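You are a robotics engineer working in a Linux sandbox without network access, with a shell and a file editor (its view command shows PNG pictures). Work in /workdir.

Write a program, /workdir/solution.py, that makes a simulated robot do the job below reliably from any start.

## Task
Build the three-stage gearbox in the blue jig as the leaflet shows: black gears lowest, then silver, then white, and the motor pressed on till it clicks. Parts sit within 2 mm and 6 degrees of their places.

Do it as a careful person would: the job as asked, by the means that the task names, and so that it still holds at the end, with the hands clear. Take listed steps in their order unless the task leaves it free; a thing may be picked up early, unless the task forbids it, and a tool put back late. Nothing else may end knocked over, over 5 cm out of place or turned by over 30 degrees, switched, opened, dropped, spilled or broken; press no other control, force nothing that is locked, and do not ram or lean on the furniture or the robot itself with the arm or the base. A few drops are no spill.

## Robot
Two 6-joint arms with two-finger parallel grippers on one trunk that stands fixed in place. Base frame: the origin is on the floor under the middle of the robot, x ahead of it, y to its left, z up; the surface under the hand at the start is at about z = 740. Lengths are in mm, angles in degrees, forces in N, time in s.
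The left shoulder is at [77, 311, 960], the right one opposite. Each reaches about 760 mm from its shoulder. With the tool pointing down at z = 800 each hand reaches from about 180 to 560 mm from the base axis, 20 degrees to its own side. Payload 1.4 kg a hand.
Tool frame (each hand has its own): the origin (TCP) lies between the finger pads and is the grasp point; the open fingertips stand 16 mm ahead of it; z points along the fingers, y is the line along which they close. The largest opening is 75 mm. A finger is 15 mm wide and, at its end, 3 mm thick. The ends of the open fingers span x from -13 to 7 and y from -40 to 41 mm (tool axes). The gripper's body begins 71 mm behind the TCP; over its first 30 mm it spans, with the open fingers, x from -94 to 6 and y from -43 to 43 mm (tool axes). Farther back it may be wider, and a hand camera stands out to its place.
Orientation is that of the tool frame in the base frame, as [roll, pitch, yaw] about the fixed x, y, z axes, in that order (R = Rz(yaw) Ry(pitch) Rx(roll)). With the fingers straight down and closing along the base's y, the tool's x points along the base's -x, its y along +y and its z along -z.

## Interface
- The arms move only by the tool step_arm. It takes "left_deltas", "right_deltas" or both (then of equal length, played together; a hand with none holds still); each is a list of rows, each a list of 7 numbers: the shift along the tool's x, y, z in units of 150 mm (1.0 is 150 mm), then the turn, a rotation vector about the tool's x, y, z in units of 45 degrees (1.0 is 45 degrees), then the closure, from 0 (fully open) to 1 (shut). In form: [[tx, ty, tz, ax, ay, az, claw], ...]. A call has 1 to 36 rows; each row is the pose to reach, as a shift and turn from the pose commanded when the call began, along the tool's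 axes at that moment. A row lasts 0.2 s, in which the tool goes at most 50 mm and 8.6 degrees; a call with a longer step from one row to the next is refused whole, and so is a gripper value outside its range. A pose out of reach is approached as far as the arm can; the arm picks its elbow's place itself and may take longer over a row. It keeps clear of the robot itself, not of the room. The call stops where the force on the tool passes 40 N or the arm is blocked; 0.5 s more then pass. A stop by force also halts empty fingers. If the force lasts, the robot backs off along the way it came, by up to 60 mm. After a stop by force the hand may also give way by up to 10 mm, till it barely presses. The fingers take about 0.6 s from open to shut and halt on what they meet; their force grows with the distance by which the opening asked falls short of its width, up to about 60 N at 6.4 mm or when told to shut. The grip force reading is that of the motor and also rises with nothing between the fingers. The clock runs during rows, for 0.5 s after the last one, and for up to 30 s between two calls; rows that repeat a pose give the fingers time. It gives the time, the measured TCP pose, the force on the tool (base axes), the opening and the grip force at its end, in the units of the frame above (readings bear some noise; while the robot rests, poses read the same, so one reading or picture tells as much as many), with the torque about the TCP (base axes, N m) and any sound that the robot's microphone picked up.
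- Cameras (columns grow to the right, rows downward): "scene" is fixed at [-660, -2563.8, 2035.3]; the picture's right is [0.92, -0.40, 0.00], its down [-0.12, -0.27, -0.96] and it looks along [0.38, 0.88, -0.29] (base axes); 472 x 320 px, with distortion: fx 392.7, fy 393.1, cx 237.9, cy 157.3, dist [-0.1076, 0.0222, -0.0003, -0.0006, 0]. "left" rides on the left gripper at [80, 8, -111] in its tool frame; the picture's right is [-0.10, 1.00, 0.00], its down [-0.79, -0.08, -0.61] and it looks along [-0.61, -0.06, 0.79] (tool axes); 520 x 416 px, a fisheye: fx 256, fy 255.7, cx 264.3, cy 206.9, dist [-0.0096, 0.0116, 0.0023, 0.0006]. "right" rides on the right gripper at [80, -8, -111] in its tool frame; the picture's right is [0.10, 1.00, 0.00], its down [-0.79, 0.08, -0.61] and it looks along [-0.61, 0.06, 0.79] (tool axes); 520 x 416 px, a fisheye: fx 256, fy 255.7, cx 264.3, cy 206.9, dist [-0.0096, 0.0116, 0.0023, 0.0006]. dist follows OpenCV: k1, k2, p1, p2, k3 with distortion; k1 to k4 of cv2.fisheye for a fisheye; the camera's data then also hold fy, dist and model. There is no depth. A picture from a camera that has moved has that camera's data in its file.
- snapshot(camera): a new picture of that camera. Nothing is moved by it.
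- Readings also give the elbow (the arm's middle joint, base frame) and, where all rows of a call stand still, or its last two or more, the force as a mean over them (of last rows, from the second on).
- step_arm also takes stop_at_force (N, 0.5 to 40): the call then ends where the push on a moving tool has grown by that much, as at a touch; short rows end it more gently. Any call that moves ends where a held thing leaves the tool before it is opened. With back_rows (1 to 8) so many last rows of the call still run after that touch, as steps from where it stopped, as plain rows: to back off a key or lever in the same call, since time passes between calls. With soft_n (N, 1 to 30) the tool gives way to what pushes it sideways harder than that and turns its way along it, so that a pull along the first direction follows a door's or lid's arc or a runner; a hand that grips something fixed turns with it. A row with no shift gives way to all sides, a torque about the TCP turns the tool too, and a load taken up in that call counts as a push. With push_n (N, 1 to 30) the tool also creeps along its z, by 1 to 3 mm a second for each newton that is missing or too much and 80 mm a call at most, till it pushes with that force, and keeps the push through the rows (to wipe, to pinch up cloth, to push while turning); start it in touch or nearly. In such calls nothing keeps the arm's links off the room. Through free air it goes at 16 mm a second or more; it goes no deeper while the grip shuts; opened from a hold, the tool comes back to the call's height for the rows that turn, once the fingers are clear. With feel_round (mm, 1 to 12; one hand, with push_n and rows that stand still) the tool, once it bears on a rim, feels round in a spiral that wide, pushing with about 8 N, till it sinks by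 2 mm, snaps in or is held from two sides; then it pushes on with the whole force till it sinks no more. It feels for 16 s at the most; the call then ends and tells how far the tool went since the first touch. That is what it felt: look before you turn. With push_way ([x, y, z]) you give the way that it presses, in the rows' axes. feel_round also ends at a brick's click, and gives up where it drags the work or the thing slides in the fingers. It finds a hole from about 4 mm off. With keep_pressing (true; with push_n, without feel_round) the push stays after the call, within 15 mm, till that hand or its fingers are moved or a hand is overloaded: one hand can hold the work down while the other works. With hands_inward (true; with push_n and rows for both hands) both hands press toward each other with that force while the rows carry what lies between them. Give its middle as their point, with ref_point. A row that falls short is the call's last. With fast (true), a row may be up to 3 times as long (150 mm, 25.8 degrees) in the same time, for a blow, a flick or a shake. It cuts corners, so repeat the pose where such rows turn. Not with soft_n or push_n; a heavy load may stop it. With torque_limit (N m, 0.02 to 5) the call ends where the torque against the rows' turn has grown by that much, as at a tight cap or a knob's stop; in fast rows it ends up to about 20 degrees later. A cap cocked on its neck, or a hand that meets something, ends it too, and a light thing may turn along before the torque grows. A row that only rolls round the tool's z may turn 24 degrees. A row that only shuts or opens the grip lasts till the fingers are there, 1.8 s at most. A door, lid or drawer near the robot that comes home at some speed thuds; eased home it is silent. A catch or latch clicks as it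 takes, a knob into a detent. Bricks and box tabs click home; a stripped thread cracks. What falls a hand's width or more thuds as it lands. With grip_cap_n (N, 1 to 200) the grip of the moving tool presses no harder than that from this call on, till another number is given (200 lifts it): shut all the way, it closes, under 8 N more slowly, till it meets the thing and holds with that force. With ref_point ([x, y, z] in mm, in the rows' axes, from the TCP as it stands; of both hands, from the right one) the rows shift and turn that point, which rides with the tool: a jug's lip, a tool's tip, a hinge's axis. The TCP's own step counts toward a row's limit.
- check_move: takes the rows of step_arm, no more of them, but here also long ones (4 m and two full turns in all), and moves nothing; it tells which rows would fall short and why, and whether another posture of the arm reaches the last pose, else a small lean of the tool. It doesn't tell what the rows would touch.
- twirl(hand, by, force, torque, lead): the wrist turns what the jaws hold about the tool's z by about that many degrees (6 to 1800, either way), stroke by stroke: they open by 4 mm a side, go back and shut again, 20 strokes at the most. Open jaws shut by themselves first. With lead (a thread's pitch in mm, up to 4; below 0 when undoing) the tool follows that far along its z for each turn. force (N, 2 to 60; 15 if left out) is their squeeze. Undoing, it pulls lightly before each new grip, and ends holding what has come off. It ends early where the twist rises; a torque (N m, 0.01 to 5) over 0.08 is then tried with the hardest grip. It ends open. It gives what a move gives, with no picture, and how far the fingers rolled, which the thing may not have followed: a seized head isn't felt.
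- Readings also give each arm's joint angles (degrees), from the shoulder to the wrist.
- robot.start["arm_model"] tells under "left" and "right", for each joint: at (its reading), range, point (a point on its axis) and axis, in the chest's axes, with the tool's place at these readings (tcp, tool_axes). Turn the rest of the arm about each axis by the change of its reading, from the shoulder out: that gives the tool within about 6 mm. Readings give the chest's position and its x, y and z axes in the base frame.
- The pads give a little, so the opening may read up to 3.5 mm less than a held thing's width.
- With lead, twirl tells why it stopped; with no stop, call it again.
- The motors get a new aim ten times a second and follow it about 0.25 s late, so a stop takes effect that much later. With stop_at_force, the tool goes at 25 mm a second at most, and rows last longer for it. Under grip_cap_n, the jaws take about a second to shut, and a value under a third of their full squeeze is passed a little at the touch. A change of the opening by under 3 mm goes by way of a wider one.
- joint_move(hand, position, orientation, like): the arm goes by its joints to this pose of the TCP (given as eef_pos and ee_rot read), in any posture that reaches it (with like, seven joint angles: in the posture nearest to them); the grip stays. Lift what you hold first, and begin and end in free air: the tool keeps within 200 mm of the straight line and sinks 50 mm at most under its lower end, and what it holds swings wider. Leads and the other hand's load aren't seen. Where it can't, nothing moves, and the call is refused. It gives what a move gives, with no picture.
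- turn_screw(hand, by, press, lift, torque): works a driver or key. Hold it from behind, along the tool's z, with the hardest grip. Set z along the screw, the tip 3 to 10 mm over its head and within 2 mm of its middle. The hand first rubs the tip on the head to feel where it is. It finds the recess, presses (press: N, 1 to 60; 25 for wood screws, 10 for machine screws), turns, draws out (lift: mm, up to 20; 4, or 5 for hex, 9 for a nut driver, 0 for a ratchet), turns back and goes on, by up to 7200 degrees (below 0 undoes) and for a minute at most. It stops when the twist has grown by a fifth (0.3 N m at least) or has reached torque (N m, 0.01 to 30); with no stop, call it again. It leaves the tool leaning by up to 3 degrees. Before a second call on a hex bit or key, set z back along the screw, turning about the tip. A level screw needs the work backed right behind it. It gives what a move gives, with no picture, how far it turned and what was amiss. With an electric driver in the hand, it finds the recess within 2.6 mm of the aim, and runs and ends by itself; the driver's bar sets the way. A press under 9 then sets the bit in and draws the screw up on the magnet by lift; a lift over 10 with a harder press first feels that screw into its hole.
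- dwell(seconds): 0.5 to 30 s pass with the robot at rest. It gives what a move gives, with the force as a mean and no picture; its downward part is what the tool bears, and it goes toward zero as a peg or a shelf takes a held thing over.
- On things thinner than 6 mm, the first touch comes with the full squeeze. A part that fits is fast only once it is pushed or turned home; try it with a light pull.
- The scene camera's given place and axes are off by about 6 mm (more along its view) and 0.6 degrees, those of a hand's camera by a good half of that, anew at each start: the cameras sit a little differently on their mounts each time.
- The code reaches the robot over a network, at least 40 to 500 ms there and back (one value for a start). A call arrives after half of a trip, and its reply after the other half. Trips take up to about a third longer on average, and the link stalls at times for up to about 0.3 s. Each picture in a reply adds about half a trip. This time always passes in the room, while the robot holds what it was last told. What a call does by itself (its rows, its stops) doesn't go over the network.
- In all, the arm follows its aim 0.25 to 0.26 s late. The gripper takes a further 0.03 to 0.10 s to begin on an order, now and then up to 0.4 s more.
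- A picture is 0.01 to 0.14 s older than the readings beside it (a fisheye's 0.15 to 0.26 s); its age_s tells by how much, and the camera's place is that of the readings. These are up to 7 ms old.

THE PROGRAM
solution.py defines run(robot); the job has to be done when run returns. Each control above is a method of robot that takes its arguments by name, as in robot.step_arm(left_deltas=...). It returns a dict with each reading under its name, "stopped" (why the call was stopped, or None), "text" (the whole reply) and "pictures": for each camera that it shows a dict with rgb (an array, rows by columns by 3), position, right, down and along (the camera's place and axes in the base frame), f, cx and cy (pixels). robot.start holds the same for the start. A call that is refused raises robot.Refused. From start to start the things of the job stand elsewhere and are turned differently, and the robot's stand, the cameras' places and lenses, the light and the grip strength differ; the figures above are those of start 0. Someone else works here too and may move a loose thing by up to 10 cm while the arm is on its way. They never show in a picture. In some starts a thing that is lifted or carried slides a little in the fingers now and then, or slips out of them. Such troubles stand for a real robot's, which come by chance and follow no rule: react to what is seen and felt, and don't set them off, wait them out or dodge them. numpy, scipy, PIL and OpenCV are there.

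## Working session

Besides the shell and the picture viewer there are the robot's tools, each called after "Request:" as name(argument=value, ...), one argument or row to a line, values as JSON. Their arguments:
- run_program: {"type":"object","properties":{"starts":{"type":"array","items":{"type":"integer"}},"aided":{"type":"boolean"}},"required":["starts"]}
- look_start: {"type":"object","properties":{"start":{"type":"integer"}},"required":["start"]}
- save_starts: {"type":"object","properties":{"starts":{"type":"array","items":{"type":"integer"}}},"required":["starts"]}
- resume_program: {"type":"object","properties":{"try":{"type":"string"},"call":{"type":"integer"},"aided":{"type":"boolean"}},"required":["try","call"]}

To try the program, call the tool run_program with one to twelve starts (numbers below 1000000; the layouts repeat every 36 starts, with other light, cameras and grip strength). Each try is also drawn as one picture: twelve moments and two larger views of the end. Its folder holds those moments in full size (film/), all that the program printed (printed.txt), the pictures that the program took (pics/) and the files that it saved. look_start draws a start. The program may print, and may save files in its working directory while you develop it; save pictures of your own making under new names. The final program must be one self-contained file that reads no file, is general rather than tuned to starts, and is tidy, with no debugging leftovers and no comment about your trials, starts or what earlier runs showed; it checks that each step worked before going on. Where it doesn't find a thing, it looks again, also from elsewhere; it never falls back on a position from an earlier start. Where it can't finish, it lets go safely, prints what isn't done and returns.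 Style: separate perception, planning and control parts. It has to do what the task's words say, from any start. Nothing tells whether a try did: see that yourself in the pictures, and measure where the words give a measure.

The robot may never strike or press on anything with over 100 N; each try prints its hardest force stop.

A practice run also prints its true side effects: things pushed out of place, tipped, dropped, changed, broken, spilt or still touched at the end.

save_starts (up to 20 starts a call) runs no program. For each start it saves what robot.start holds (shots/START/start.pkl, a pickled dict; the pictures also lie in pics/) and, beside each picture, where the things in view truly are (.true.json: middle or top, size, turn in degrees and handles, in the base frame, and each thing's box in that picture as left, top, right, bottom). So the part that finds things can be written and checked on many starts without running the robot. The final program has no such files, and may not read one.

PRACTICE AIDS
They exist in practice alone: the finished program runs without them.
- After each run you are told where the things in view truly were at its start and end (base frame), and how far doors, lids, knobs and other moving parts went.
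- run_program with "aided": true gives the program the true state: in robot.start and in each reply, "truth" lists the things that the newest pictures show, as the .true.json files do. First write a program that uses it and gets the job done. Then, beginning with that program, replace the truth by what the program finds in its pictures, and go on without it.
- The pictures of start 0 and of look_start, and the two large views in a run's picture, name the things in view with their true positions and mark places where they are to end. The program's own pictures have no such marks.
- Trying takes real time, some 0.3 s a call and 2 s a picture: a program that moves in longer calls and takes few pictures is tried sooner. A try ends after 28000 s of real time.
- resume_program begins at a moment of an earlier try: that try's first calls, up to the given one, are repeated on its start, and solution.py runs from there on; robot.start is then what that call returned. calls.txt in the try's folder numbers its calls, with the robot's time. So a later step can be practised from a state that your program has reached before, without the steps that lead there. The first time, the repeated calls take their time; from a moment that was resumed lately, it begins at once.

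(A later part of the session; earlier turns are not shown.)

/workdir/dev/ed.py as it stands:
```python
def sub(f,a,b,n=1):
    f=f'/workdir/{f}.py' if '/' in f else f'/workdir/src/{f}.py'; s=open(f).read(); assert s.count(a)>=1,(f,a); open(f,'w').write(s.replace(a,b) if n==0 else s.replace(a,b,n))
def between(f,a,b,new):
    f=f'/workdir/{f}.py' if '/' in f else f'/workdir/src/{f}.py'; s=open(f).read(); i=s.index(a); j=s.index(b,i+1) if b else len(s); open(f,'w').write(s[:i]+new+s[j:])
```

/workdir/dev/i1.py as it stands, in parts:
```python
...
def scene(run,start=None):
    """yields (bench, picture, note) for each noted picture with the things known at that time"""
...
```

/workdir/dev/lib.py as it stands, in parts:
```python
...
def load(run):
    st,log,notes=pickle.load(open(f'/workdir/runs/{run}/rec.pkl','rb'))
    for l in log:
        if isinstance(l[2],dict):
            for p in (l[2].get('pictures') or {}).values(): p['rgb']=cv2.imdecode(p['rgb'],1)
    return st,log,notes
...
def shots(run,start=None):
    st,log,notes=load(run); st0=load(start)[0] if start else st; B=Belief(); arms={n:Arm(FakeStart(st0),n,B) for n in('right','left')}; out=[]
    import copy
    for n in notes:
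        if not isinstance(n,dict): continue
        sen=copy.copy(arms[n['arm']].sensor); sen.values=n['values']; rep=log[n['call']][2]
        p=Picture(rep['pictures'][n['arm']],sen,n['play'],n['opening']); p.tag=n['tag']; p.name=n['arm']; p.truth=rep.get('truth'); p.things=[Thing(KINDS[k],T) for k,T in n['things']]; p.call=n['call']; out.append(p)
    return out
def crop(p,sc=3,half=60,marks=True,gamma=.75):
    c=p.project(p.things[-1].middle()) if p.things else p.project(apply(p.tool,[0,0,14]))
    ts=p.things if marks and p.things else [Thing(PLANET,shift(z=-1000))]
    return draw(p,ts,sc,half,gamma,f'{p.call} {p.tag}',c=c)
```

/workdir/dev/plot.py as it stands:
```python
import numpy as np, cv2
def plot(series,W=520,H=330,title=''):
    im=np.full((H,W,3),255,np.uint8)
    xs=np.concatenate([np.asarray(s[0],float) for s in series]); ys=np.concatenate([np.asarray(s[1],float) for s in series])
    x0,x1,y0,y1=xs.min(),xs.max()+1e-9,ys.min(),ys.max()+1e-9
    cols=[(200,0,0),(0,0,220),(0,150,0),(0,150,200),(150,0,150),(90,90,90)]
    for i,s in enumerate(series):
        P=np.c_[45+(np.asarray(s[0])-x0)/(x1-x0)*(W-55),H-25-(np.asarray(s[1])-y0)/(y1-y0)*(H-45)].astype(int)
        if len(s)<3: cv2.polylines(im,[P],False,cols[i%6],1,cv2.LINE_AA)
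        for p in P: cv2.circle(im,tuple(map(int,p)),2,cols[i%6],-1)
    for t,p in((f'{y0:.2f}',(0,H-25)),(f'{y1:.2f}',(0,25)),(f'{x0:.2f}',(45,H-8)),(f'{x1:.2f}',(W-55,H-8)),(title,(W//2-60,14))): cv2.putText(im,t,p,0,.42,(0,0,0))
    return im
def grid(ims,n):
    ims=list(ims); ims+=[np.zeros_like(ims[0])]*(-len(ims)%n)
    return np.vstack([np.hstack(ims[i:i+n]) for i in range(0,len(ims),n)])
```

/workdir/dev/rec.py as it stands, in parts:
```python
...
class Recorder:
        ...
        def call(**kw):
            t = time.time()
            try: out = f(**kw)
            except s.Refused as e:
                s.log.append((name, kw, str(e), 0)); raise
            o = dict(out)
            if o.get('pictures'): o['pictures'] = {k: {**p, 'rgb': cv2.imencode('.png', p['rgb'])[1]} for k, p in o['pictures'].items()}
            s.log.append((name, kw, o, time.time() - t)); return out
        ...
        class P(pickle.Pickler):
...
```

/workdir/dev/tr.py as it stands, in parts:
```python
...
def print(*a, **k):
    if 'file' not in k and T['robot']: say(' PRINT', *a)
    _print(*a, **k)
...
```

Request:
run_program(
  starts=[0,1,3,4,7,14,18,20],
  aided=true,
)

```text
start 0: the program ran to its end; ended at 911 s after 586 calls; force stops 0; side effects: none; picture: runs/025_start0/film.png
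truly, at the start (base frame, mm): gear cover middle [681.0, 350.0, 759.0], turned 10.0 degrees; ball bearing middle [493.0, -419.0, 744.0], turned 112.0 degrees; output spindle middle [394.0, 206.0, 776.0], turned 76.0 degrees; black planet gear middle [488.0, 138.0, 751.0], turned 33.0 degrees; black planet gear middle [643.0, -184.0, 745.0], turned -140.0 degrees; black planet gear middle [518.0, -230.0, 749.0], turned -10.0 degrees; black ring gear middle [332.0, -68.0, 752.0], turned 169.0 degrees; planet carrier middle [469.0, 322.0, 758.0], turned 57.0 degrees; silver planet gear middle [627.0, -2.0, 745.0], turned 75.0 degrees; silver planet gear middle [314.0, -152.0, 745.0], turned -64.0 degrees; silver planet gear middle [394.0, -184.0, 745.0], turned 106.0 degrees; silver ring gear middle [349.0, -376.0, 750.0], turned -75.0 degrees; planet carrier middle [569.0, 277.0, 758.0], turned -47.0 degrees; white planet gear middle [460.0, 93.0, 745.0], turned -136.0 degrees; white planet gear middle [519.0, -353.0, 745.0], turned -23.0 degrees; white planet gear middle [342.0, -220.0, 745.0], turned 42.0 degrees
truly, at the end (base frame, mm): gear cover middle [475.0, -1.0, 781.0], turned -90.0 degrees; ball bearing middle [475.0, -1.0, 795.0], turned 162.0 degrees; output spindle middle [416.0, 184.0, 774.0], turned 69.0 degrees; black planet gear middle [488.0, 138.0, 751.0], turned 33.0 degrees; black planet gear middle [518.0, -230.0, 749.0], turned -10.0 degrees; black ring gear middle [332.0, -68.0, 752.0], turned 169.0 degrees; planet carrier middle [469.0, 322.0, 758.0], turned 57.0 degrees; silver planet gear middle [314.0, -152.0, 745.0], turned -64.0 degrees; silver planet gear middle [394.0, -184.0, 745.0], turned 106.0 degrees; silver ring gear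 middle [349.0, -376.0, 750.0], turned -75.0 degrees; planet carrier middle [569.0, 277.0, 758.0], turned -47.0 degrees; white planet gear middle [460.0, 93.0, 745.0], turned -136.0 degrees; white planet gear middle [519.0, -353.0, 745.0], turned -23.0 degrees; white planet gear middle [342.0, -220.0, 745.0], turned 42.0 degrees; white ring gear middle [502.0, -502.0, 750.0], turned 171.0 degrees; geared motor middle [622.0, 87.0, 778.0], turned -88.0 degrees
bearing: it is not under the hand
spindle: stopped in row 9 (left hand): the held thing left the tool; the commanded pose is now the measured one
spindle: it could not be taken
spindle: it could not be taken
spindle: it could not be taken
spindle: it could not be taken
spindle: it could not be taken
spindle: it could not be taken
spindle: it could not be taken
spindle: it could not be taken
spindle: it could not be taken
):
  File "solution.py", line 2156, in run
    try: _run(r)
         ~~~~^^^
  File "solution.py", line 2117, in run
    if not RESUME: return _plain(robot)
                          ~~~~~~^^^^^^^
  File "solution.py", line 2031, in run
    build(Fitter(bench, planner, scout, jig), jig)
    ~~~~~^^^^^^^^^^^^^^^^^^^^^^^^^^^^^^^^^^^^^^^^^
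  File "solution.py", line 2013, in build
    disc = fitter.fit(Seat('spindle', SPINDLE, housing, shift(z=-9) @ pins, (46,), (.3, .3, .3, .3, .3, 3)))
  File "solution.py", line 2043, in <lambda>
    f = getattr(cls, name); setattr(cls, name, lambda *a, **k: g(f, *a, **k))
                                                               ~^^^^^^^^^^^^
  File "solution.py", line 2108, in _
    return f(s, seat)
  File "solution.py", line 1807, in fit
    raise Setback(f'the {seat.name} could not be fitted')
<run_path>.Setback: the spindle could not be fitted

calls 586 pics 258 real 1515 cpu 125

start 1: the program ran to its end; ended at 2100 s after 1225 calls; force stops 0; side effects: none; picture: runs/025_start1/film.png
truly, at the start (base frame, mm): gear cover middle [627.0, 133.0, 759.0], turned -158.0 degrees; ball bearing middle [523.0, -516.0, 744.0], turned 47.0 degrees; output spindle middle [366.0, -279.0, 770.0], turned -82.0 degrees; black planet gear middle [616.0, -576.0, 745.0], turned 17.0 degrees; black planet gear middle [323.0, -488.0, 745.0], turned -7.0 degrees; black planet gear middle [326.0, -106.0, 745.0], turned -70.0 degrees; black ring gear middle [525.0, -60.0, 752.0], turned -37.0 degrees; planet carrier middle [445.0, 52.0, 758.0], turned 68.0 degrees; silver planet gear middle [367.0, -377.0, 745.0], turned -117.0 degrees; silver planet gear middle [284.0, -633.0, 745.0], turned -141.0 degrees; silver planet gear middle [381.0, -598.0, 745.0], turned 176.0 degrees; silver ring gear middle [277.0, -337.0, 750.0], turned -33.0 degrees; planet carrier middle [343.0, 55.0, 758.0], turned -60.0 degrees; white planet gear middle [305.0, -212.0, 745.0], turned 161.0 degrees; white planet gear middle [268.0, -108.0, 745.0], turned -157.0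 degrees; white planet gear middle [452.0, -502.0, 745.0], turned -58.0 degrees
truly, at the end (base frame, mm): gear cover middle [425.0, -150.0, 781.0], turned -90.0 degrees; ball bearing middle [425.0, -150.0, 795.0], turned 102.0 degrees; output spindle middle [426.0, -150.0, 783.0], turned -91.0 degrees; black planet gear middle [418.0, -164.0, 809.0], turned 69.0 degrees; black planet gear middle [418.0, -136.0, 809.0], turned 53.0 degrees; black ring gear middle [424.0, -150.0, 808.0], turned -90.0 degrees; silver planet gear middle [440.0, -150.0, 824.0], turned -89.0 degrees; silver planet gear middle [417.0, -166.0, 824.0], turned -58.0 degrees; silver planet gear middle [415.0, -137.0, 824.0], turned -120.0 degrees; silver ring gear middle [425.0, -150.0, 824.0], turned 90.0 degrees; white planet gear middle [417.0, -164.0, 839.0], turned 1.0 degrees; white ring gear middle [425.0, -150.0, 839.0], turned -90.0 degrees; geared motor middle [425.0, -150.0, 874.0], turned -90.0 degrees; gear tray middle [485.0, -365.0, 746.0], turned -90.0 degrees
black planet: the fingers did not close on it
silver ring: it does not go in
silver ring: it does not go in
silver ring: it does not go in
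silver ring: it does not go in
silver ring: it does not go in
silver ring: it does not go in
silver ring: it does not go in
silver ring: it does not go in
motor: stopped in row 9 (right hand): the arm was blocked; the commanded pose is now the measured one
calls 1225 pics 154 real 4314 cpu 92

start 3: the program ran to its end; ended at 1606 s after 885 calls; force stops 0; side effects: none; picture: runs/025_start3/film.png
truly, at the start (base frame, mm): gear cover middle [511.0, 215.0, 765.0], turned -72.0 degrees; ball bearing middle [538.0, -448.0, 744.0], turned -117.0 degrees; output spindle middle [539.0, 109.0, 770.0], turned 105.0 degrees; black planet gear middle [477.0, -90.0, 745.0], turned 11.0 degrees; black planet gear middle [518.0, -185.0, 749.0], turned -43.0 degrees; black planet gear middle [618.0, -9.0, 745.0], turned -67.0 degrees; black ring gear middle [400.0, 19.0, 752.0], turned -135.0 degrees; planet carrier middle [554.0, 351.0, 758.0], turned -137.0 degrees; silver planet gear middle [673.0, -421.0, 745.0], turned -73.0 degrees; silver planet gear middle [464.0, -253.0, 745.0], turned -166.0 degrees; silver planet gear middle [630.0, -91.0, 745.0], turned 142.0 degrees; silver ring gear middle [418.0, -477.0, 750.0], turned -107.0 degrees; planet carrier middle [373.0, 333.0, 752.0], turned 40.0 degrees; white planet gear middle [406.0, -195.0, 745.0], turned -12.0 degrees; white planet gear middle [667.0, -371.0, 745.0], turned -162.0 degrees; white planet gear middle [552.0, -401.0, 745.0], turned 47.0 degrees
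truly, at the end (base frame, mm): gear cover middle [525.0, 0.0, 781.0], turned -90.0 degrees; black planet gear middle [494.0, -20.0, 755.0], turned -17.0 degrees; black ring gear middle [524.0, 0.0, 808.0], turned -90.0 degrees; silver planet gear middle [538.0, 0.0, 824.0], turned 157.0 degrees; silver ring gear middle [524.0, 1.0, 824.0], turned -90.0 degrees; planet carrier middle [521.0, 0.0, 832.0], turned 24.0 degrees; white planet gear middle [537.0, -2.0, 839.0], turned 0.0 degrees; white planet gear middle [515.0, 14.0, 839.0], turned -113.0 degrees; white planet gear middle [512.0, -14.0, 838.0], turned 94.0 degrees; white ring gear middle [482.0, -379.0, 770.0], turned -61.0 degrees; geared motor middle [452.0, -394.0, 764.0], turned 119.0 degrees; gear tray middle [579.0, -227.0, 746.0], turned -84.0 degrees
silver ring: it does not go in
motor: stopped in row 9 (left hand): the arm was blocked; the commanded pose is now the measured one
motor: stopped in row 8 (left hand): the arm was blocked; the commanded pose is now the measured one
motor: it is not under the hand
motor: it is not under the hand
motor: stopped in row 9 (right hand): the arm was blocked; the commanded pose is now the measured one
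motor: stopped in row 9 (right hand): the arm was blocked; the commanded pose is now the measured one
motor: stopped in row 13 (right hand): the held thing left the tool; the commanded pose is now the measured one
motor: no grasp reaches the motor
motor: no grasp reaches the motor
motor: no grasp reaches the motor
6, in run
    try: _run(r)
         ~~~~^^^
  File "solution.py", line 2117, in run
    if not RESUME: return _plain(robot)
                          ~~~~~~^^^^^^^
  File "solution.py", line 2031, in run
    build(Fitter(bench, planner, scout, jig), jig)
    ~~~~~^^^^^^^^^^^^^^^^^^^^^^^^^^^^^^^^^^^^^^^^^
  File "solution.py", line 2022, in build
    fitter.fit(Seat('motor', MOTOR, housing, shift(z=6), (8.5,), snug))
    ~~~~~~~~~~^^^^^^^^^^^^^^^^^^^^^^^^^^^^^^^^^^^^^^^^^^^^^^^^^^^^^^^^^
  File "solution.py", line 2043, in <lambda>
    f = getattr(cls, name); setattr(cls, name, lambda *a, **k: g(f, *a, **k))
                                                               ~^^^^^^^^^^^^
  File "solution.py", line 2108, in _
    return f(s, seat)
  File "solution.py", line 1807, in fit
    raise Setback(f'the {seat.name} could not be fitted')
<run_path>.Setback: the motor could not be fitted

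calls 885 pics 159 real 2841 cpu 92

start 4: the program ran to its end; ended at 447 s after 217 calls; force stops 0; side effects: none; picture: runs/025_start4/film.png
truly, at the start (base frame, mm): gear cover middle [270.0, 187.0, 759.0], turned 53.0 degrees; ball bearing middle [691.0, -268.0, 744.0], turned -140.0 degrees; output spindle middle [533.0, 30.0, 770.0], turned -135.0 degrees; black planet gear middle [552.0, 250.0, 745.0], turned 40.0 degrees; black planet gear middle [483.0, 142.0, 745.0], turned 112.0 degrees; black planet gear middle [522.0, -85.0, 749.0], turned -1.0 degrees; black ring gear middle [254.0, 35.0, 752.0], turned -118.0 degrees; planet carrier middle [401.0, 363.0, 758.0], turned -173.0 degrees; silver planet gear middle [330.0, -74.0, 745.0], turned 129.0 degrees; silver planet gear middle [254.0, -300.0, 745.0], turned 118.0 degrees; silver planet gear middle [510.0, -127.0, 749.0], turned -144.0 degrees; silver ring gear middle [348.0, -344.0, 750.0], turned 157.0 degrees; planet carrier middle [508.0, 342.0, 758.0], turned 11.0 degrees; white planet gear middle [631.0, -321.0, 745.0], turned -1.0 degrees; white planet gear middle [323.0, -214.0, 745.0], turned -180.0 degrees; white planet gear middle [349.0, -28.0, 745.0], turned 35.0 degrees
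truly, at the end (base frame, mm): gear cover middle [425.0, 50.0, 782.0], turned 91.0 degrees; ball bearing middle [425.0, 49.0, 795.0], turned -100.0 degrees; output spindle middle [562.0, 14.0, 754.0], turned 69.0 degrees; black planet gear middle [552.0, 250.0, 745.0], turned 40.0 degrees; black planet gear middle [483.0, 142.0, 745.0], turned 112.0 degrees; black planet gear middle [522.0, -85.0, 749.0], turned -1.0 degrees; black ring gear middle [254.0, 35.0, 752.0], turned -118.0 degrees; silver planet gear middle [330.0, -74.0, 745.0], turned 129.0 degrees; silver planet gear middle [254.0, -300.0, 745.0], turned 118.0 degrees; silver planet gear middle [510.0, -127.0, 749.0], turned -144.0 degrees; silver ring gear middle [348.0, -344.0, 750.0], turned 157.0 degrees; white planet gear middle [631.0, -321.0, 745.0], turned -1.0 degrees; white planet gear middle [323.0, -214.0, 745.0], turned -180.0 degrees; white planet gear middle [349.0, -28.0, 745.0], turned 35.0 degrees; white ring gear middle [468.0, -383.0, 750.0], turned 127.0 degrees; geared motor middle [314.0, 479.0, 778.0], turned -172.0 degrees
spindle: the fingers did not close on it
spindle: no grasp reaches the spindle
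spindle: it is not under the hand
spindle: it is not under the hand
spindle: no grasp reaches the spindle
spindle: no grasp reaches the spindle
spindle: no grasp reaches the spindle
spindle: it is not under the hand
spindle: it is not under the hand
spindle: no grasp reaches the spindle
):
  File "solution.py", line 2156, in run
    try: _run(r)
         ~~~~^^^
  File "solution.py", line 2117, in run
    if not RESUME: return _plain(robot)
                          ~~~~~~^^^^^^^
  File "solution.py", line 2031, in run
    build(Fitter(bench, planner, scout, jig), jig)
    ~~~~~^^^^^^^^^^^^^^^^^^^^^^^^^^^^^^^^^^^^^^^^^
  File "solution.py", line 2013, in build
    disc = fitter.fit(Seat('spindle', SPINDLE, housing, shift(z=-9) @ pins, (46,), (.3, .3, .3, .3, .3, 3)))
  File "solution.py", line 2043, in <lambda>
    f = getattr(cls, name); setattr(cls, name, lambda *a, **k: g(f, *a, **k))
                                                               ~^^^^^^^^^^^^
  File "solution.py", line 2108, in _
    return f(s, seat)
  File "solution.py", line 1807, in fit
    raise Setback(f'the {seat.name} could not be fitted')
<run_path>.Setback: the spindle could not be fitted

calls 217 pics 63 real 621 cpu 43

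start 7: the program ran to its end; ended at 962 s after 617 calls; force stops 0; side effects: none; picture: runs/025_start7/film.png
truly, at the start (base frame, mm): gear cover middle [561.0, 211.0, 765.0], turned 64.0 degrees; ball bearing middle [623.0, -101.0, 744.0], turned 49.0 degrees; output spindle middle [693.0, 361.0, 770.0], turned -23.0 degrees; black planet gear middle [505.0, 50.0, 745.0], turned -111.0 degrees; black planet gear middle [496.0, -414.0, 745.0], turned -140.0 degrees; black planet gear middle [571.0, -329.0, 749.0], turned -105.0 degrees; black ring gear middle [401.0, -202.0, 752.0], turned 85.0 degrees; planet carrier middle [456.0, 416.0, 752.0], turned 13.0 degrees; silver planet gear middle [453.0, -433.0, 745.0], turned 61.0 degrees; silver planet gear middle [605.0, -408.0, 745.0], turned 121.0 degrees; silver planet gear middle [613.0, -58.0, 745.0], turned 23.0 degrees; silver ring gear middle [650.0, -501.0, 750.0], turned -151.0 degrees; planet carrier middle [373.0, 202.0, 752.0], turned 39.0 degrees; white planet gear middle [662.0, -20.0, 745.0], turned -86.0 degrees; white planet gear middle [385.0, -16.0, 745.0], turned 139.0 degrees; white planet gear middle [663.0, -408.0, 745.0], turned -53.0 degrees
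truly, at the end (base frame, mm): gear cover middle [525.0, -51.0, 782.0], turned 90.0 degrees; ball bearing middle [525.0, -51.0, 795.0], turned 61.0 degrees; output spindle middle [693.0, 361.0, 770.0], turned -23.0 degrees; black planet gear middle [505.0, 50.0, 745.0], turned -111.0 degrees; black planet gear middle [496.0, -414.0, 745.0], turned -140.0 degrees; black planet gear middle [571.0, -329.0, 749.0], turned -105.0 degrees; black ring gear middle [401.0, -202.0, 752.0], turned 85.0 degrees; planet carrier middle [456.0, 416.0, 752.0], turned 13.0 degrees; silver planet gear middle [453.0, -433.0, 745.0], turned 61.0 degrees; silver planet gear middle [605.0, -408.0, 745.0], turned 121.0 degrees; silver planet gear middle [613.0, -58.0, 745.0], turned 23.0 degrees; silver ring gear middle [650.0, -501.0, 750.0], turned -151.0 degrees; planet carrier middle [373.0, 202.0, 752.0], turned 39.0 degrees; white planet gear middle [662.0, -20.0, 745.0], turned -86.0 degrees; white planet gear middle [385.0, -16.0, 745.0], turned 139.0 degrees; white planet gear middle [663.0, -408.0, 745.0], turned -53.0 degrees
spindle: it could not be taken
spindle: it could not be taken
spindle: it could not be taken
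spindle: it could not be taken
spindle: it could not be taken
spindle: it could not be taken
spindle: it could not be taken
spindle: it could not be taken
spindle: it could not be taken
spindle: it could not be taken
):
  File "solution.py", line 2156, in run
    try: _run(r)
         ~~~~^^^
  File "solution.py", line 2117, in run
    if not RESUME: return _plain(robot)
                          ~~~~~~^^^^^^^
  File "solution.py", line 2031, in run
    build(Fitter(bench, planner, scout, jig), jig)
    ~~~~~^^^^^^^^^^^^^^^^^^^^^^^^^^^^^^^^^^^^^^^^^
  File "solution.py", line 2013, in build
    disc = fitter.fit(Seat('spindle', SPINDLE, housing, shift(z=-9) @ pins, (46,), (.3, .3, .3, .3, .3, 3)))
  File "solution.py", line 2043, in <lambda>
    f = getattr(cls, name); setattr(cls, name, lambda *a, **k: g(f, *a, **k))
                                                               ~^^^^^^^^^^^^
  File "solution.py", line 2108, in _
    return f(s, seat)
  File "solution.py", line 1807, in fit
    raise Setback(f'the {seat.name} could not be fitted')
<run_path>.Setback: the spindle could not be fitted

calls 617 pics 278 real 1633 cpu 146

start 14: the program ran to its end; ended at 363 s after 171 calls; force stops 0; side effects: none; picture: runs/025_start14/film.png
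truly, at the start (base frame, mm): gear cover middle [391.0, -92.0, 759.0], turned 180.0 degrees; ball bearing middle [455.0, -546.0, 744.0], turned -111.0 degrees; output spindle middle [310.0, 154.0, 770.0], turned -158.0 degrees; black planet gear middle [592.0, -184.0, 745.0], turned -171.0 degrees; black planet gear middle [648.0, -420.0, 745.0], turned 30.0 degrees; black planet gear middle [529.0, -591.0, 745.0], turned -5.0 degrees; black ring gear middle [337.0, 5.0, 752.0], turned 80.0 degrees; planet carrier middle [292.0, -149.0, 752.0], turned -147.0 degrees; silver planet gear middle [624.0, -198.0, 745.0], turned -98.0 degrees; silver planet gear middle [557.0, -70.0, 745.0], turned 16.0 degrees; silver planet gear middle [681.0, -596.0, 745.0], turned 117.0 degrees; silver ring gear middle [312.0, -521.0, 750.0], turned -88.0 degrees; planet carrier middle [476.0, -38.0, 752.0], turned -70.0 degrees; white planet gear middle [435.0, -246.0, 745.0], turned -21.0 degrees; white planet gear middle [541.0, -235.0, 745.0], turned 7.0 degrees; white planet gear middle [389.0, -326.0, 749.0], turned 1.0 degrees
truly, at the end (base frame, mm): gear cover middle [475.0, -150.0, 782.0], turned 89.0 degrees; ball bearing middle [475.0, -150.0, 795.0], turned -59.0 degrees; output spindle middle [336.0, 172.0, 755.0], turned 18.0 degrees; black planet gear middle [592.0, -184.0, 745.0], turned -171.0 degrees; black planet gear middle [648.0, -420.0, 745.0], turned 30.0 degrees; black planet gear middle [529.0, -591.0, 745.0], turned -5.0 degrees; black ring gear middle [337.0, 5.0, 752.0], turned 80.0 degrees; planet carrier middle [292.0, -149.0, 752.0], turned -147.0 degrees; silver planet gear middle [624.0, -198.0, 745.0], turned -98.0 degrees; silver planet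 gear middle [557.0, -70.0, 745.0], turned 16.0 degrees; silver planet gear middle [681.0, -596.0, 745.0], turned 117.0 degrees; silver ring gear middle [312.0, -521.0, 750.0], turned -88.0 degrees; planet carrier middle [476.0, -38.0, 752.0], turned -70.0 degrees; white planet gear middle [435.0, -246.0, 745.0], turned -21.0 degrees; white planet gear middle [541.0, -235.0, 745.0], turned 7.0 degrees; white planet gear middle [389.0, -326.0, 749.0], turned 1.0 degrees
spindle: the fingers did not close on it
spindle: a move fell short
spindle: a move fell short
spindle: a move fell short
spindle: a move fell short
spindle: a move fell short
spindle: a move fell short
spindle: a move fell short
spindle: a move fell short
spindle: a move fell short
):
  File "solution.py", line 2156, in run
    try: _run(r)
         ~~~~^^^
  File "solution.py", line 2117, in run
    if not RESUME: return _plain(robot)
                          ~~~~~~^^^^^^^
  File "solution.py", line 2031, in run
    build(Fitter(bench, planner, scout, jig), jig)
    ~~~~~^^^^^^^^^^^^^^^^^^^^^^^^^^^^^^^^^^^^^^^^^
  File "solution.py", line 2013, in build
    disc = fitter.fit(Seat('spindle', SPINDLE, housing, shift(z=-9) @ pins, (46,), (.3, .3, .3, .3, .3, 3)))
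  File "solution.py", line 2043, in <lambda>
    f = getattr(cls, name); setattr(cls, name, lambda *a, **k: g(f, *a, **k))
                                                               ~^^^^^^^^^^^^
  File "solution.py", line 2108, in _
    return f(s, seat)
  File "solution.py", line 1807, in fit
    raise Setback(f'the {seat.name} could not be fitted')
<run_path>.Setback: the spindle could not be fitted

calls 171 pics 50 real 505 cpu 37

start 18: the program ran to its end; ended at 721 s after 375 calls; force stops 0; side effects: none; picture: runs/025_start18/film.png
truly, at the start (base frame, mm): gear cover middle [631.0, -118.0, 759.0], turned -132.0 degrees; ball bearing middle [524.0, -521.0, 744.0], turned 6.0 degrees; output spindle middle [733.0, 158.0, 770.0], turned 177.0 degrees; black planet gear middle [732.0, -419.0, 745.0], turned -106.0 degrees; black planet gear middle [360.0, -185.0, 745.0], turned 167.0 degrees; black planet gear middle [437.0, -447.0, 745.0], turned -85.0 degrees; black ring gear middle [416.0, -20.0, 752.0], turned -67.0 degrees; planet carrier middle [593.0, -8.0, 752.0], turned -56.0 degrees; silver planet gear middle [373.0, -241.0, 745.0], turned 5.0 degrees; silver planet gear middle [488.0, -449.0, 745.0], turned -178.0 degrees; silver planet gear middle [556.0, -188.0, 745.0], turned -27.0 degrees; silver ring gear middle [631.0, -554.0, 750.0], turned 172.0 degrees; planet carrier middle [461.0, 134.0, 758.0], turned 0.0 degrees; white planet gear middle [418.0, -594.0, 745.0], turned 42.0 degrees; white planet gear middle [474.0, -354.0, 745.0], turned 60.0 degrees; white planet gear middle [436.0, -199.0, 745.0], turned -104.0 degrees
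truly, at the end (base frame, mm): gear cover middle [525.0, -100.0, 781.0], turned -90.0 degrees; output spindle middle [524.0, -100.0, 783.0], turned 150.0 degrees; black planet gear middle [762.0, -409.0, 745.0], turned -78.0 degrees; black planet gear middle [541.0, -100.0, 809.0], turned 155.0 degrees; black planet gear middle [516.0, -87.0, 809.0], turned -45.0 degrees; black ring gear middle [416.0, -20.0, 752.0], turned -67.0 degrees; planet carrier middle [593.0, -8.0, 752.0], turned -56.0 degrees; silver planet gear middle [373.0, -241.0, 745.0], turned 5.0 degrees; silver planet gear middle [488.0, -449.0, 745.0], turned -178.0 degrees; silver planet gear middle [556.0, -188.0, 745.0], turned -27.0 degrees; silver ring gear middle [631.0, -554.0, 750.0], turned 172.0 degrees; planet carrier middle [461.0, 134.0, 758.0], turned 0.0 degrees; white planet gear middle [418.0, -594.0, 745.0], turned 42.0 degrees; white planet gear middle [474.0, -354.0, 745.0], turned 60.0 degrees; white planet gear middle [436.0, -199.0, 745.0], turned -104.0 degrees; white ring gear middle [403.0, -351.0, 750.0], turned 0.0 degrees
bearing: it is not under the hand
bearing: the fingers did not close on it
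bearing: the fingers did not close on it
bearing: the fingers did not close on it
bearing: the fingers did not close on it
black planet: the fingers did not close on it
black planet: the fingers did not close on it
black planet: the fingers did not close on it
black planet: the fingers did not close on it
black planet: the fingers did not close on it
black planet: the fingers did not close on it
black planet: no grasp reaches the planet
black planet: no grasp reaches the planet
black planet: no grasp reaches the planet
black planet: no grasp reaches the planet
   if not RESUME: return _plain(robot)
                          ~~~~~~^^^^^^^
  File "solution.py", line 2031, in run
    build(Fitter(bench, planner, scout, jig), jig)
    ~~~~~^^^^^^^^^^^^^^^^^^^^^^^^^^^^^^^^^^^^^^^^^
  File "solution.py", line 2019, in build
    fitter.fit(Seat(f'{colour} planet', PLANET, disc, offset, (PIN_LENGTH,), (.4, .4, .3, .3, .3, 1), colour))
    ~~~~~~~~~~^^^^^^^^^^^^^^^^^^^^^^^^^^^^^^^^^^^^^^^^^^^^^^^^^^^^^^^^^^^^^^^^^^^^^^^^^^^^^^^^^^^^^^^^^^^^^^^^
  File "solution.py", line 2043, in <lambda>
    f = getattr(cls, name); setattr(cls, name, lambda *a, **k: g(f, *a, **k))
                                                               ~^^^^^^^^^^^^
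  File "solution.py", line 2108, in _
    return f(s, seat)
  File "solution.py", line 1807, in fit
    raise Setback(f'the {seat.name} could not be fitted')
<run_path>.Setback: the black planet could not be fitted

calls 375 pics 87 real 1008 cpu 53

start 20: the program ran to its end; ended at 1881 s after 1027 calls; force stops 0; side effects: none; picture: runs/025_start20/film.png
truly, at the start (base frame, mm): gear cover middle [530.0, 69.0, 759.0], turned -1.0 degrees; ball bearing middle [545.0, -448.0, 744.0], turned 129.0 degrees; output spindle middle [551.0, 171.0, 770.0], turned -16.0 degrees; black planet gear middle [633.0, -143.0, 745.0], turned 148.0 degrees; black planet gear middle [376.0, -259.0, 745.0], turned 1.0 degrees; black planet gear middle [646.0, -251.0, 745.0], turned -132.0 degrees; black ring gear middle [337.0, -82.0, 752.0], turned -83.0 degrees; planet carrier middle [360.0, 15.0, 752.0], turned -91.0 degrees; silver planet gear middle [447.0, -39.0, 745.0], turned 11.0 degrees; silver planet gear middle [431.0, -326.0, 745.0], turned -14.0 degrees; silver planet gear middle [575.0, -218.0, 745.0], turned -35.0 degrees; silver ring gear middle [236.0, -86.0, 750.0], turned -67.0 degrees; planet carrier middle [301.0, 458.0, 752.0], turned -165.0 degrees; white planet gear middle [253.0, -241.0, 745.0], turned 99.0 degrees; white planet gear middle [309.0, -7.0, 745.0], turned -164.0 degrees; white planet gear middle [418.0, -403.0, 745.0], turned 162.0 degrees
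truly, at the end (base frame, mm): gear cover middle [425.0, 49.0, 781.0], turned -90.0 degrees; black ring gear middle [425.0, 49.0, 808.0], turned -90.0 degrees; silver ring gear middle [425.0, 48.0, 824.0], turned 90.0 degrees; planet carrier middle [426.0, 49.0, 832.0], turned 151.0 degrees; white planet gear middle [253.0, -241.0, 745.0], turned 99.0 degrees; white planet gear middle [442.0, 49.0, 839.0], turned -141.0 degrees; white planet gear middle [418.0, 63.0, 839.0], turned -127.0 degrees; white ring gear middle [318.0, -200.0, 750.0], turned -88.0 degrees; geared motor middle [285.0, 107.0, 778.0], turned 136.0 degrees
silver ring: it does not go in
white planet: it is not to be found
white planet: it is not to be found
white planet: it is not to be found
white planet: it is not to be found
white planet: it is not to be found
white planet: it is not to be found
white planet: it is not to be found
white planet: it is not to be found
white planet: it is not to be found
white planet: it is not to be found
   if not RESUME: return _plain(robot)
                          ~~~~~~^^^^^^^
  File "solution.py", line 2031, in run
    build(Fitter(bench, planner, scout, jig), jig)
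    ~~~~~^^^^^^^^^^^^^^^^^^^^^^^^^^^^^^^^^^^^^^^^^
  File "solution.py", line 2019, in build
    fitter.fit(Seat(f'{colour} planet', PLANET, disc, offset, (PIN_LENGTH,), (.4, .4, .3, .3, .3, 1), colour))
    ~~~~~~~~~~^^^^^^^^^^^^^^^^^^^^^^^^^^^^^^^^^^^^^^^^^^^^^^^^^^^^^^^^^^^^^^^^^^^^^^^^^^^^^^^^^^^^^^^^^^^^^^^^
  File "solution.py", line 2043, in <lambda>
    f = getattr(cls, name); setattr(cls, name, lambda *a, **k: g(f, *a, **k))
                                                               ~^^^^^^^^^^^^
  File "solution.py", line 2108, in _
    return f(s, seat)
  File "solution.py", line 1807, in fit
    raise Setback(f'the {seat.name} could not be fitted')
<run_path>.Setback: the white planet could not be fitted

calls 1027 pics 331 real 2894 cpu 134
```

```bash
cd /workdir
grep -h "== STEP" runs/025_start1/trace.txt | cut -c1-80; grep -n "STEP 3" -A32 runs/025_start0/trace.txt | cut -c1-200; grep "STEP 3" -A8 runs/025_start7/trace.txt | cut -c1-200
```

```text
  49 == STEP 1 cover clock 104 cpu 16 []
  96 == STEP 2 bearing clock 214 cpu 25 []
 150 == STEP 3 spindle clock 302 cpu 28 []
 172 == STEP 4 black planet clock 347 cpu 30 []
 195 == STEP 5 black planet clock 385 cpu 32 []
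 220 == STEP 6 black planet clock 431 cpu 34 []
 286 == STEP 7 black ring clock 540 cpu 37 []
 311 == STEP 8 carrier clock 586 cpu 40 []
 331 == STEP 9 silver planet clock 623 cpu 43 []
 362 == STEP 10 silver planet clock 680 cpu 46 []
 381 == STEP 11 silver planet clock 718 cpu 48 []
 405 == STEP 12 silver ring clock 763 cpu 50 []
1026 == STEP 13 carrier clock 1740 cpu 73 []
1047 == STEP 14 white planet clock 1779 cpu 76 []
1084 == STEP 15 white planet clock 1844 cpu 78 []
1104 == STEP 16 white planet clock 1878 cpu 80 []
1133 == STEP 17 white ring clock 1927 cpu 81 []
1168 == STEP 18 motor clock 1995 cpu 86 []
74: 137 == STEP 3 spindle clock 258 cpu 29 []
75- 137   plan spindle 0.01 [394.8 206.3 746. ] yaw 0.0 tilt 0.0 left pitch 15 cost 1.7 
76- 140      see inspect spindle 0.76/2  [394.5 207.9 745.3] yaw 48.5 tilt 0.4 TRUE ou [394.0, 206.0] z746 yaw 76 tilt 0
77- 140   plan spindle -0.13 [394.5 207.9 745.3] yaw 48.5 tilt 0.4 left pitch 15 cost 0.8 
78- 142      settle 0.42 in 0 [ 0.73 -0.54  1.72  0.01 -0.4  -0.08] [ 0.73 -0.54  1.72  0.01 -0.4  -0.08]
79- 143      see pick spindle 0.81/3  [394.8 207.6 745.3] yaw 48.3 tilt 0.5 TRUE ou [394.0, 206.0] z746 yaw 76 tilt 0
80- 143      settle 0.81 in 0 [ 1.13 -0.94  1.79 -0.1  -0.69 -0.27] [ 1.13 -0.94  1.79 -0.1  -0.69 -0.27]
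81- 144     dip 8.1 -> 9.7  lack 0.17
82- 145     grip 36.5 -> 41.9 47N [393.09 208.56 805.87]
83- 147   STOP [-29.63  43.2   54.78  66.91   0.09  -6.47] , 1.0]]
84-stopped in row 9 (left hand): the held thing left the tool; the commanded pose is now the measured one | 
85- 147  PRINT spindle: stopped in row 9 (left hand): the held thing left the tool; the commanded pose is now the measured one
86- 147  RECOVER {'regrip': False} True
87- 148     grip 36.5 -> 35.9 0N [466.72  68.65 871.7 ]
88- 149     grip 43.0 -> 43.3 0N [474.68  73.05 877.18]
89- 154   plan spindle -0.15 [420.8 174.1 746. ] yaw 0.0 tilt 0.0 left pitch 15 cost 1.7 
90- 156      see inspect spindle 0.34/1 BAD [422.5 170.6 746.1] yaw 37.0 tilt 0.1 TRUE ou [416.0, 184.0] z732 yaw 69 tilt 32
91- 158   GONE spindle [420.82 174.07 775.5 ] TRUE ou [416.0, 184.0] z732 yaw 69 tilt 32
92- 158   plan spindle 0.06 [418.5 178.4 746. ] yaw 0.0 tilt 0.0 left pitch 15 cost 1.7 
93- 160      see inspect spindle 0.41/1 BAD [420.  172.2 746.6] yaw 38.2 tilt 0.1 TRUE ou [416.0, 184.0] z732 yaw 69 tilt 32
94- 162   GONE spindle [418.54 178.45 775.5 ] TRUE ou [416.0, 184.0] z732 yaw 69 tilt 32
95- 162   plan spindle 0.07 [419.9 178.  746. ] yaw 0.0 tilt 0.0 left pitch 15 cost 1.7 
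96- 164      see inspect spindle 0.25/2 BAD [419.4 171.9 746.9] yaw 38.5 tilt 0.2 TRUE ou [416.0, 184.0] z732 yaw 69 tilt 32
97- 166   GONE spindle [419.9  178.01 775.5 ] TRUE ou [416.0, 184.0] z732 yaw 69 tilt 32
98- 166   plan spindle 0.04 [419.3 177.8 746. ] yaw 0.0 tilt 0.0 left pitch 15 cost 1.7 
99- 168      see inspect spindle 0.41/0 BAD [420.  173.5 746.9] yaw 39.0 tilt 0.4 TRUE ou [416.0, 184.0] z732 yaw 69 tilt 32
100- 170   GONE spindle [419.34 177.8  775.5 ] TRUE ou [416.0, 184.0] z732 yaw 69 tilt 32
101- 170   plan spindle 0.08 [419.9 177.4 746. ] yaw 0.0 tilt 0.0 left pitch 15 cost 1.7 
102- 172      see inspect spindle 0.33/1 BAD [419.5 172.7 747.1] yaw 37.6 tilt 0.3 TRUE ou [416.0, 184.0] z732 yaw 69 tilt 32
103- 174   GONE spindle [419.88 177.38 775.5 ] TRUE ou [416.0, 184.0] z732 yaw 69 tilt 32
104- 174   plan spindle 0.06 [419.6 178.6 746. ] yaw 0.0 tilt 0.0 left pitch 15 cost 1.7 
105- 176      see inspect spindle 0.36/1 BAD [419.6 172.1 746.6] yaw 35.8 tilt 0.2 TRUE ou [416.0, 184.0] z732 yaw 69 tilt 32
106- 178   GONE spindle [419.55 178.59 775.5 ] TRUE ou [416.0, 184.0] z732 yaw 69 tilt 32
 137 == STEP 3 spindle clock 253 cpu 26 []
 137   plan spindle -0.03 [ 281.2 -107.3  740. ] yaw 0.0 tilt 0.0 right pitch 22 cost 2.5 
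 139      see inspect spindle 0.30/3 BAD [291.5 -82.7 744.7] yaw -179.8 tilt 69.8 TRUE ou [693.0, 361.0] z740 yaw -23 tilt 0
 141   GONE spindle [ 281.15 -107.34  769.5 ] TRUE ou [693.0, 361.0] z740 yaw -23 tilt 0
 141   plan spindle -0.18 [275.  -87.7 740. ] yaw 0.0 tilt 0.0 right pitch 22 cost 2.5 
 143      see inspect spindle 0.21/0 BAD [ 255.7 -109.9  739.8] yaw 1.0 tilt 0.0 TRUE ou [693.0, 361.0] z740 yaw -23 tilt 0
 145   GONE spindle [275.04 -87.66 769.5 ] TRUE ou [693.0, 361.0] z740 yaw -23 tilt 0
 145   plan spindle -0.18 [274.9 -81.  740. ] yaw 0.0 tilt 0.0 right pitch 22 cost 2.5 
 147      see inspect spindle 0.22/0 BAD [ 255.9 -111.8  739.1] yaw -19.6 tilt 0.1 TRUE ou [693.0, 361.0] z740 yaw -23 tilt 0
```

```bash
cd /workdir; grep "STEP 3" -A22 runs/025_start4/trace.txt | cut -c1-200;  grep "STEP 3" -A22 runs/025_start14/trace.txt | cut -c1-420
```

```text
 110 == STEP 3 spindle clock 222 cpu 22 []
 110   plan spindle 0.00 [536.5  24.9 740. ] yaw 0.0 tilt 0.0 left pitch 22 cost 2.1 
 113      see inspect spindle 0.78/0  [532.7  30.8 738.8] yaw -43.4 tilt 0.2 TRUE ou [533.0, 30.0] z740 yaw -135 tilt 0
 113   plan spindle 0.06 [532.7  30.8 738.8] yaw -43.4 tilt 0.2 left pitch 22 cost 1.6 
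 115      settle 1.45 in 0 [ 0.32 -0.77 -2.74 -0.15 -0.12  0.13] [ 0.32 -0.77 -2.74 -0.15 -0.12  0.13]
 116      see pick spindle 0.73/2  [532.8  30.9 738.8] yaw -43.2 tilt 0.1 TRUE ou [533.0, 30.0] z740 yaw -135 tilt 0
 120      settle 0.52 in 4 [ 0.35 -0.51 -3.04 -0.29 -0.18  0.33] [-1.03  0.53 -2.49 -0.26  0.09 -0.88]
 121     dip 12.4 -> 9.6  lack 0.29
 126      settle 0.60 in 4 [ 1.69 -1.17  4.   -0.27 -0.5  -0.16] [ 1.   -0.36  1.67 -0.47  0.03  0.85]
 127     dip 8.3 -> 2.7  lack 0.59
 128      settle 0.77 in 0 [ 1.52 -1.07  3.97 -0.32 -0.4  -0.08] [ 1.52 -1.07  3.97 -0.32 -0.4  -0.08]
 129     dip 6.0 -> 8.0  lack 0.49
 134      settle 1.08 in 4 [-1.11  0.39  3.93 -0.18 -0.06  0.03] [-1.55  0.71 -2.07 -0.3   0.53  1.05]
 135     dip 12.0 -> 11.3  lack 0.43
 136     grip 36.5 -> 36.9 0N [532.72  31.57 801.95]
 137     grip 57.0 -> 56.8 0N [533.45  31.77 802.17]
 137  PRINT spindle: the fingers did not close on it
 137  RECOVER {'regrip': False} False
 138     grip 57.0 -> 56.8 0N [533.52  32.14 802.24]
 141   plan spindle 0.11 [625.6  51.4 744.7] yaw -150.0 tilt 70.0 right pitch 10 cost 34.0 
 144      see inspect spindle 0.87/7  [536.7  17.5 742.4] yaw 92.8 tilt 68.7 TRUE ou [560.0, 27.0] z721 yaw -10 tilt 69
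 144  PRINT spindle: no grasp reaches the spindle
 144  RECOVER {'regrip': False} False
  98 == STEP 3 spindle clock 204 cpu 23 ['planet']
  98   plan spindle -0.05 [309.5 155.6 740. ] yaw 0.0 tilt 0.0 right pitch 15 cost 1.4 
 100      see inspect spindle 0.77/0  [308.8 151.2 742.7] yaw 51.5 tilt 0.2 TRUE ou [310.0, 154.0] z740 yaw -158 tilt 0
 100   plan spindle -0.06 [308.8 151.2 742.7] yaw 51.5 tilt 0.2 right pitch 15 cost 0.2 
 102      settle 1.09 in 0 [ 1.19  0.59  1.21  0.19 -0.07 -0.05] [ 1.19  0.59  1.21  0.19 -0.07 -0.05]
 103      see pick spindle 0.74/2  [309.  151.7 742.7] yaw 51.6 tilt 0.3 TRUE ou [310.0, 154.0] z740 yaw -158 tilt 0
 104      settle 0.89 in 1 [ 1.51  1.5   1.82  0.37 -0.08  0.09] [ 1.13  0.48  1.91  0.28  0.21 -0.76]
 105     dip 8.0 -> 9.0  lack 0.17
 106     grip 36.5 -> 36.5 0N [307.25 151.17 803.99]
 107     grip 57.0 -> 57.4 0N [309.03 152.   806.71]
 107  PRINT spindle: the fingers did not close on it
 107  RECOVER {'regrip': False} False
 108     grip 57.0 -> 57.4 0N [309.86 151.53 806.99]
 112   plan spindle -0.00 [205.1  93.2 744.7] yaw 0.0 tilt 70.0 left pitch 42 cost 13.4 
 114      see inspect spindle 0.30/1 BAD [231.2 100.7 741.6] yaw -15.0 tilt 0.2 TRUE ou [336.0, 172.0] z722 yaw 18 tilt 69
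 118   GONE spindle [232.84  93.25 754.79] TRUE ou [336.0, 172.0] z722 yaw 18 tilt 69
 118   plan spindle 0.18 [203.9 331.  744.7] yaw -30.0 tilt 70.0 left pitch 42 cost 10.6 
 120      see inspect spindle 0.30/1 BAD [203.2 300.4 745.4] yaw 7.5 tilt 79.3 TRUE ou [336.0, 172.0] z722 yaw 18 tilt 69
 122   GONE spindle [227.91 317.19 754.79] TRUE ou [336.0, 172.0] z722 yaw 18 tilt 69
 122   plan spindle -0.02 [228.6 345.5 740. ] yaw 0.0 tilt 0.0 left pitch 8 cost 13.1 RELAY [340. -80. 740.] yaw -80.0 tilt 0.0
 123   STOP [ 12.92 -10.45 128.15  54.93  -0.34  -4.98] an, tilt: [-10.7, 60.3] | 
 123  PRINT spindle: a move fell short
 123  RECOVER {'regrip': False} False
```

```bash
cd /workdir/dev; cat > v1.py <<'EOF'
from lib import *
# v1.py run:call[,call] ... -> crops of those pictures
ims=[]; half=int(os.environ.get('H',90)); sc=float(os.environ.get('S',2))
for a in sys.argv[1:]:
    run,calls=a.split(':'); P={p.call+1:p for p in shots(run)}
    for c in calls.split(','):
        p=P[int(c)]; ims.append(crop(p,sc,half,not os.environ.get('NO')))
cv2.imwrite('/workdir/view/a.png',grid(ims,int(os.environ.get('C',4))))
EOF
python3 v1.py 025_start4:116,144 025_start14:103 025_start0:143,156 024_start14:117 024_start4:107; cat > l1.py <<'EOF'
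from lib import *
run,a,b=sys.argv[1],int(sys.argv[2]),int(sys.argv[3]); st,log,notes=load(run)
for i in range(a-1,b):
    name,kw,r,dt=log[i]; n='left' if 'left_deltas' in kw or kw.get('camera')=='left' else 'right'
    if not isinstance(r,dict): print(i+1,name,r); continue
    print(i+1,name[:4],n[0],len(kw.get(n+'_deltas',[])),'t%.1f'%r['clock'],r[n+'_eef_pos'],r[n+'_ee_rot'],'F',r[n+'_force'],'w',r[n+'_gripper_width'],r[n+'_finger_force'],r['stopped'] or '',[l for l in r['text'].split('\n') if 'sound' in l or 'click' in l or 'thud' in l])
EOF
python3 l1.py 025_start14 100 108; python3 l1.py 025_start4 114 137
```

```text
114 step l 10 t239.2 [523.2, 26.9, 854.7] [-177.2, 25.3, 133.0] F [-9.0, 3.7, -2.0] w 56.8 0.1  []
115 step l 10 t241.8 [528.3, 24.2, 828.2] [-177.9, 26.7, 132.4] F [-0.4, 0.2, 0.4] w 56.8 0.0  []Traceback (most recent call last):
  File "/workdir/dev/l1.py", line 6, in <module>
    print(i+1,name[:4],n[0],len(kw.get(n+'_deltas',[])),'t%.1f'%r['clock'],r[n+'_eef_pos'],r[n+'_ee_rot'],'F',r[n+'_force'],'w',r[n+'_gripper_width'],r[n+'_finger_force'],r['stopped'] or '',[l for l in r['text'].split('\n') if 'sound' in l or 'click' in l or 'thud' in l])
                                                                ~^^^^^^^^^
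KeyError: 'clock'
Traceback (most recent call last):
  File "/workdir/dev/l1.py", line 6, in <module>
    print(i+1,name[:4],n[0],len(kw.get(n+'_deltas',[])),'t%.1f'%r['clock'],r[n+'_eef_pos'],r[n+'_ee_rot'],'F',r[n+'_force'],'w',r[n+'_gripper_width'],r[n+'_finger_force'],r['stopped'] or '',[l for l in r['text'].split('\n') if 'sound' in l or 'click' in l or 'thud' in l])
                                                                ~^^^^^^^^^
KeyError: 'clock'
```

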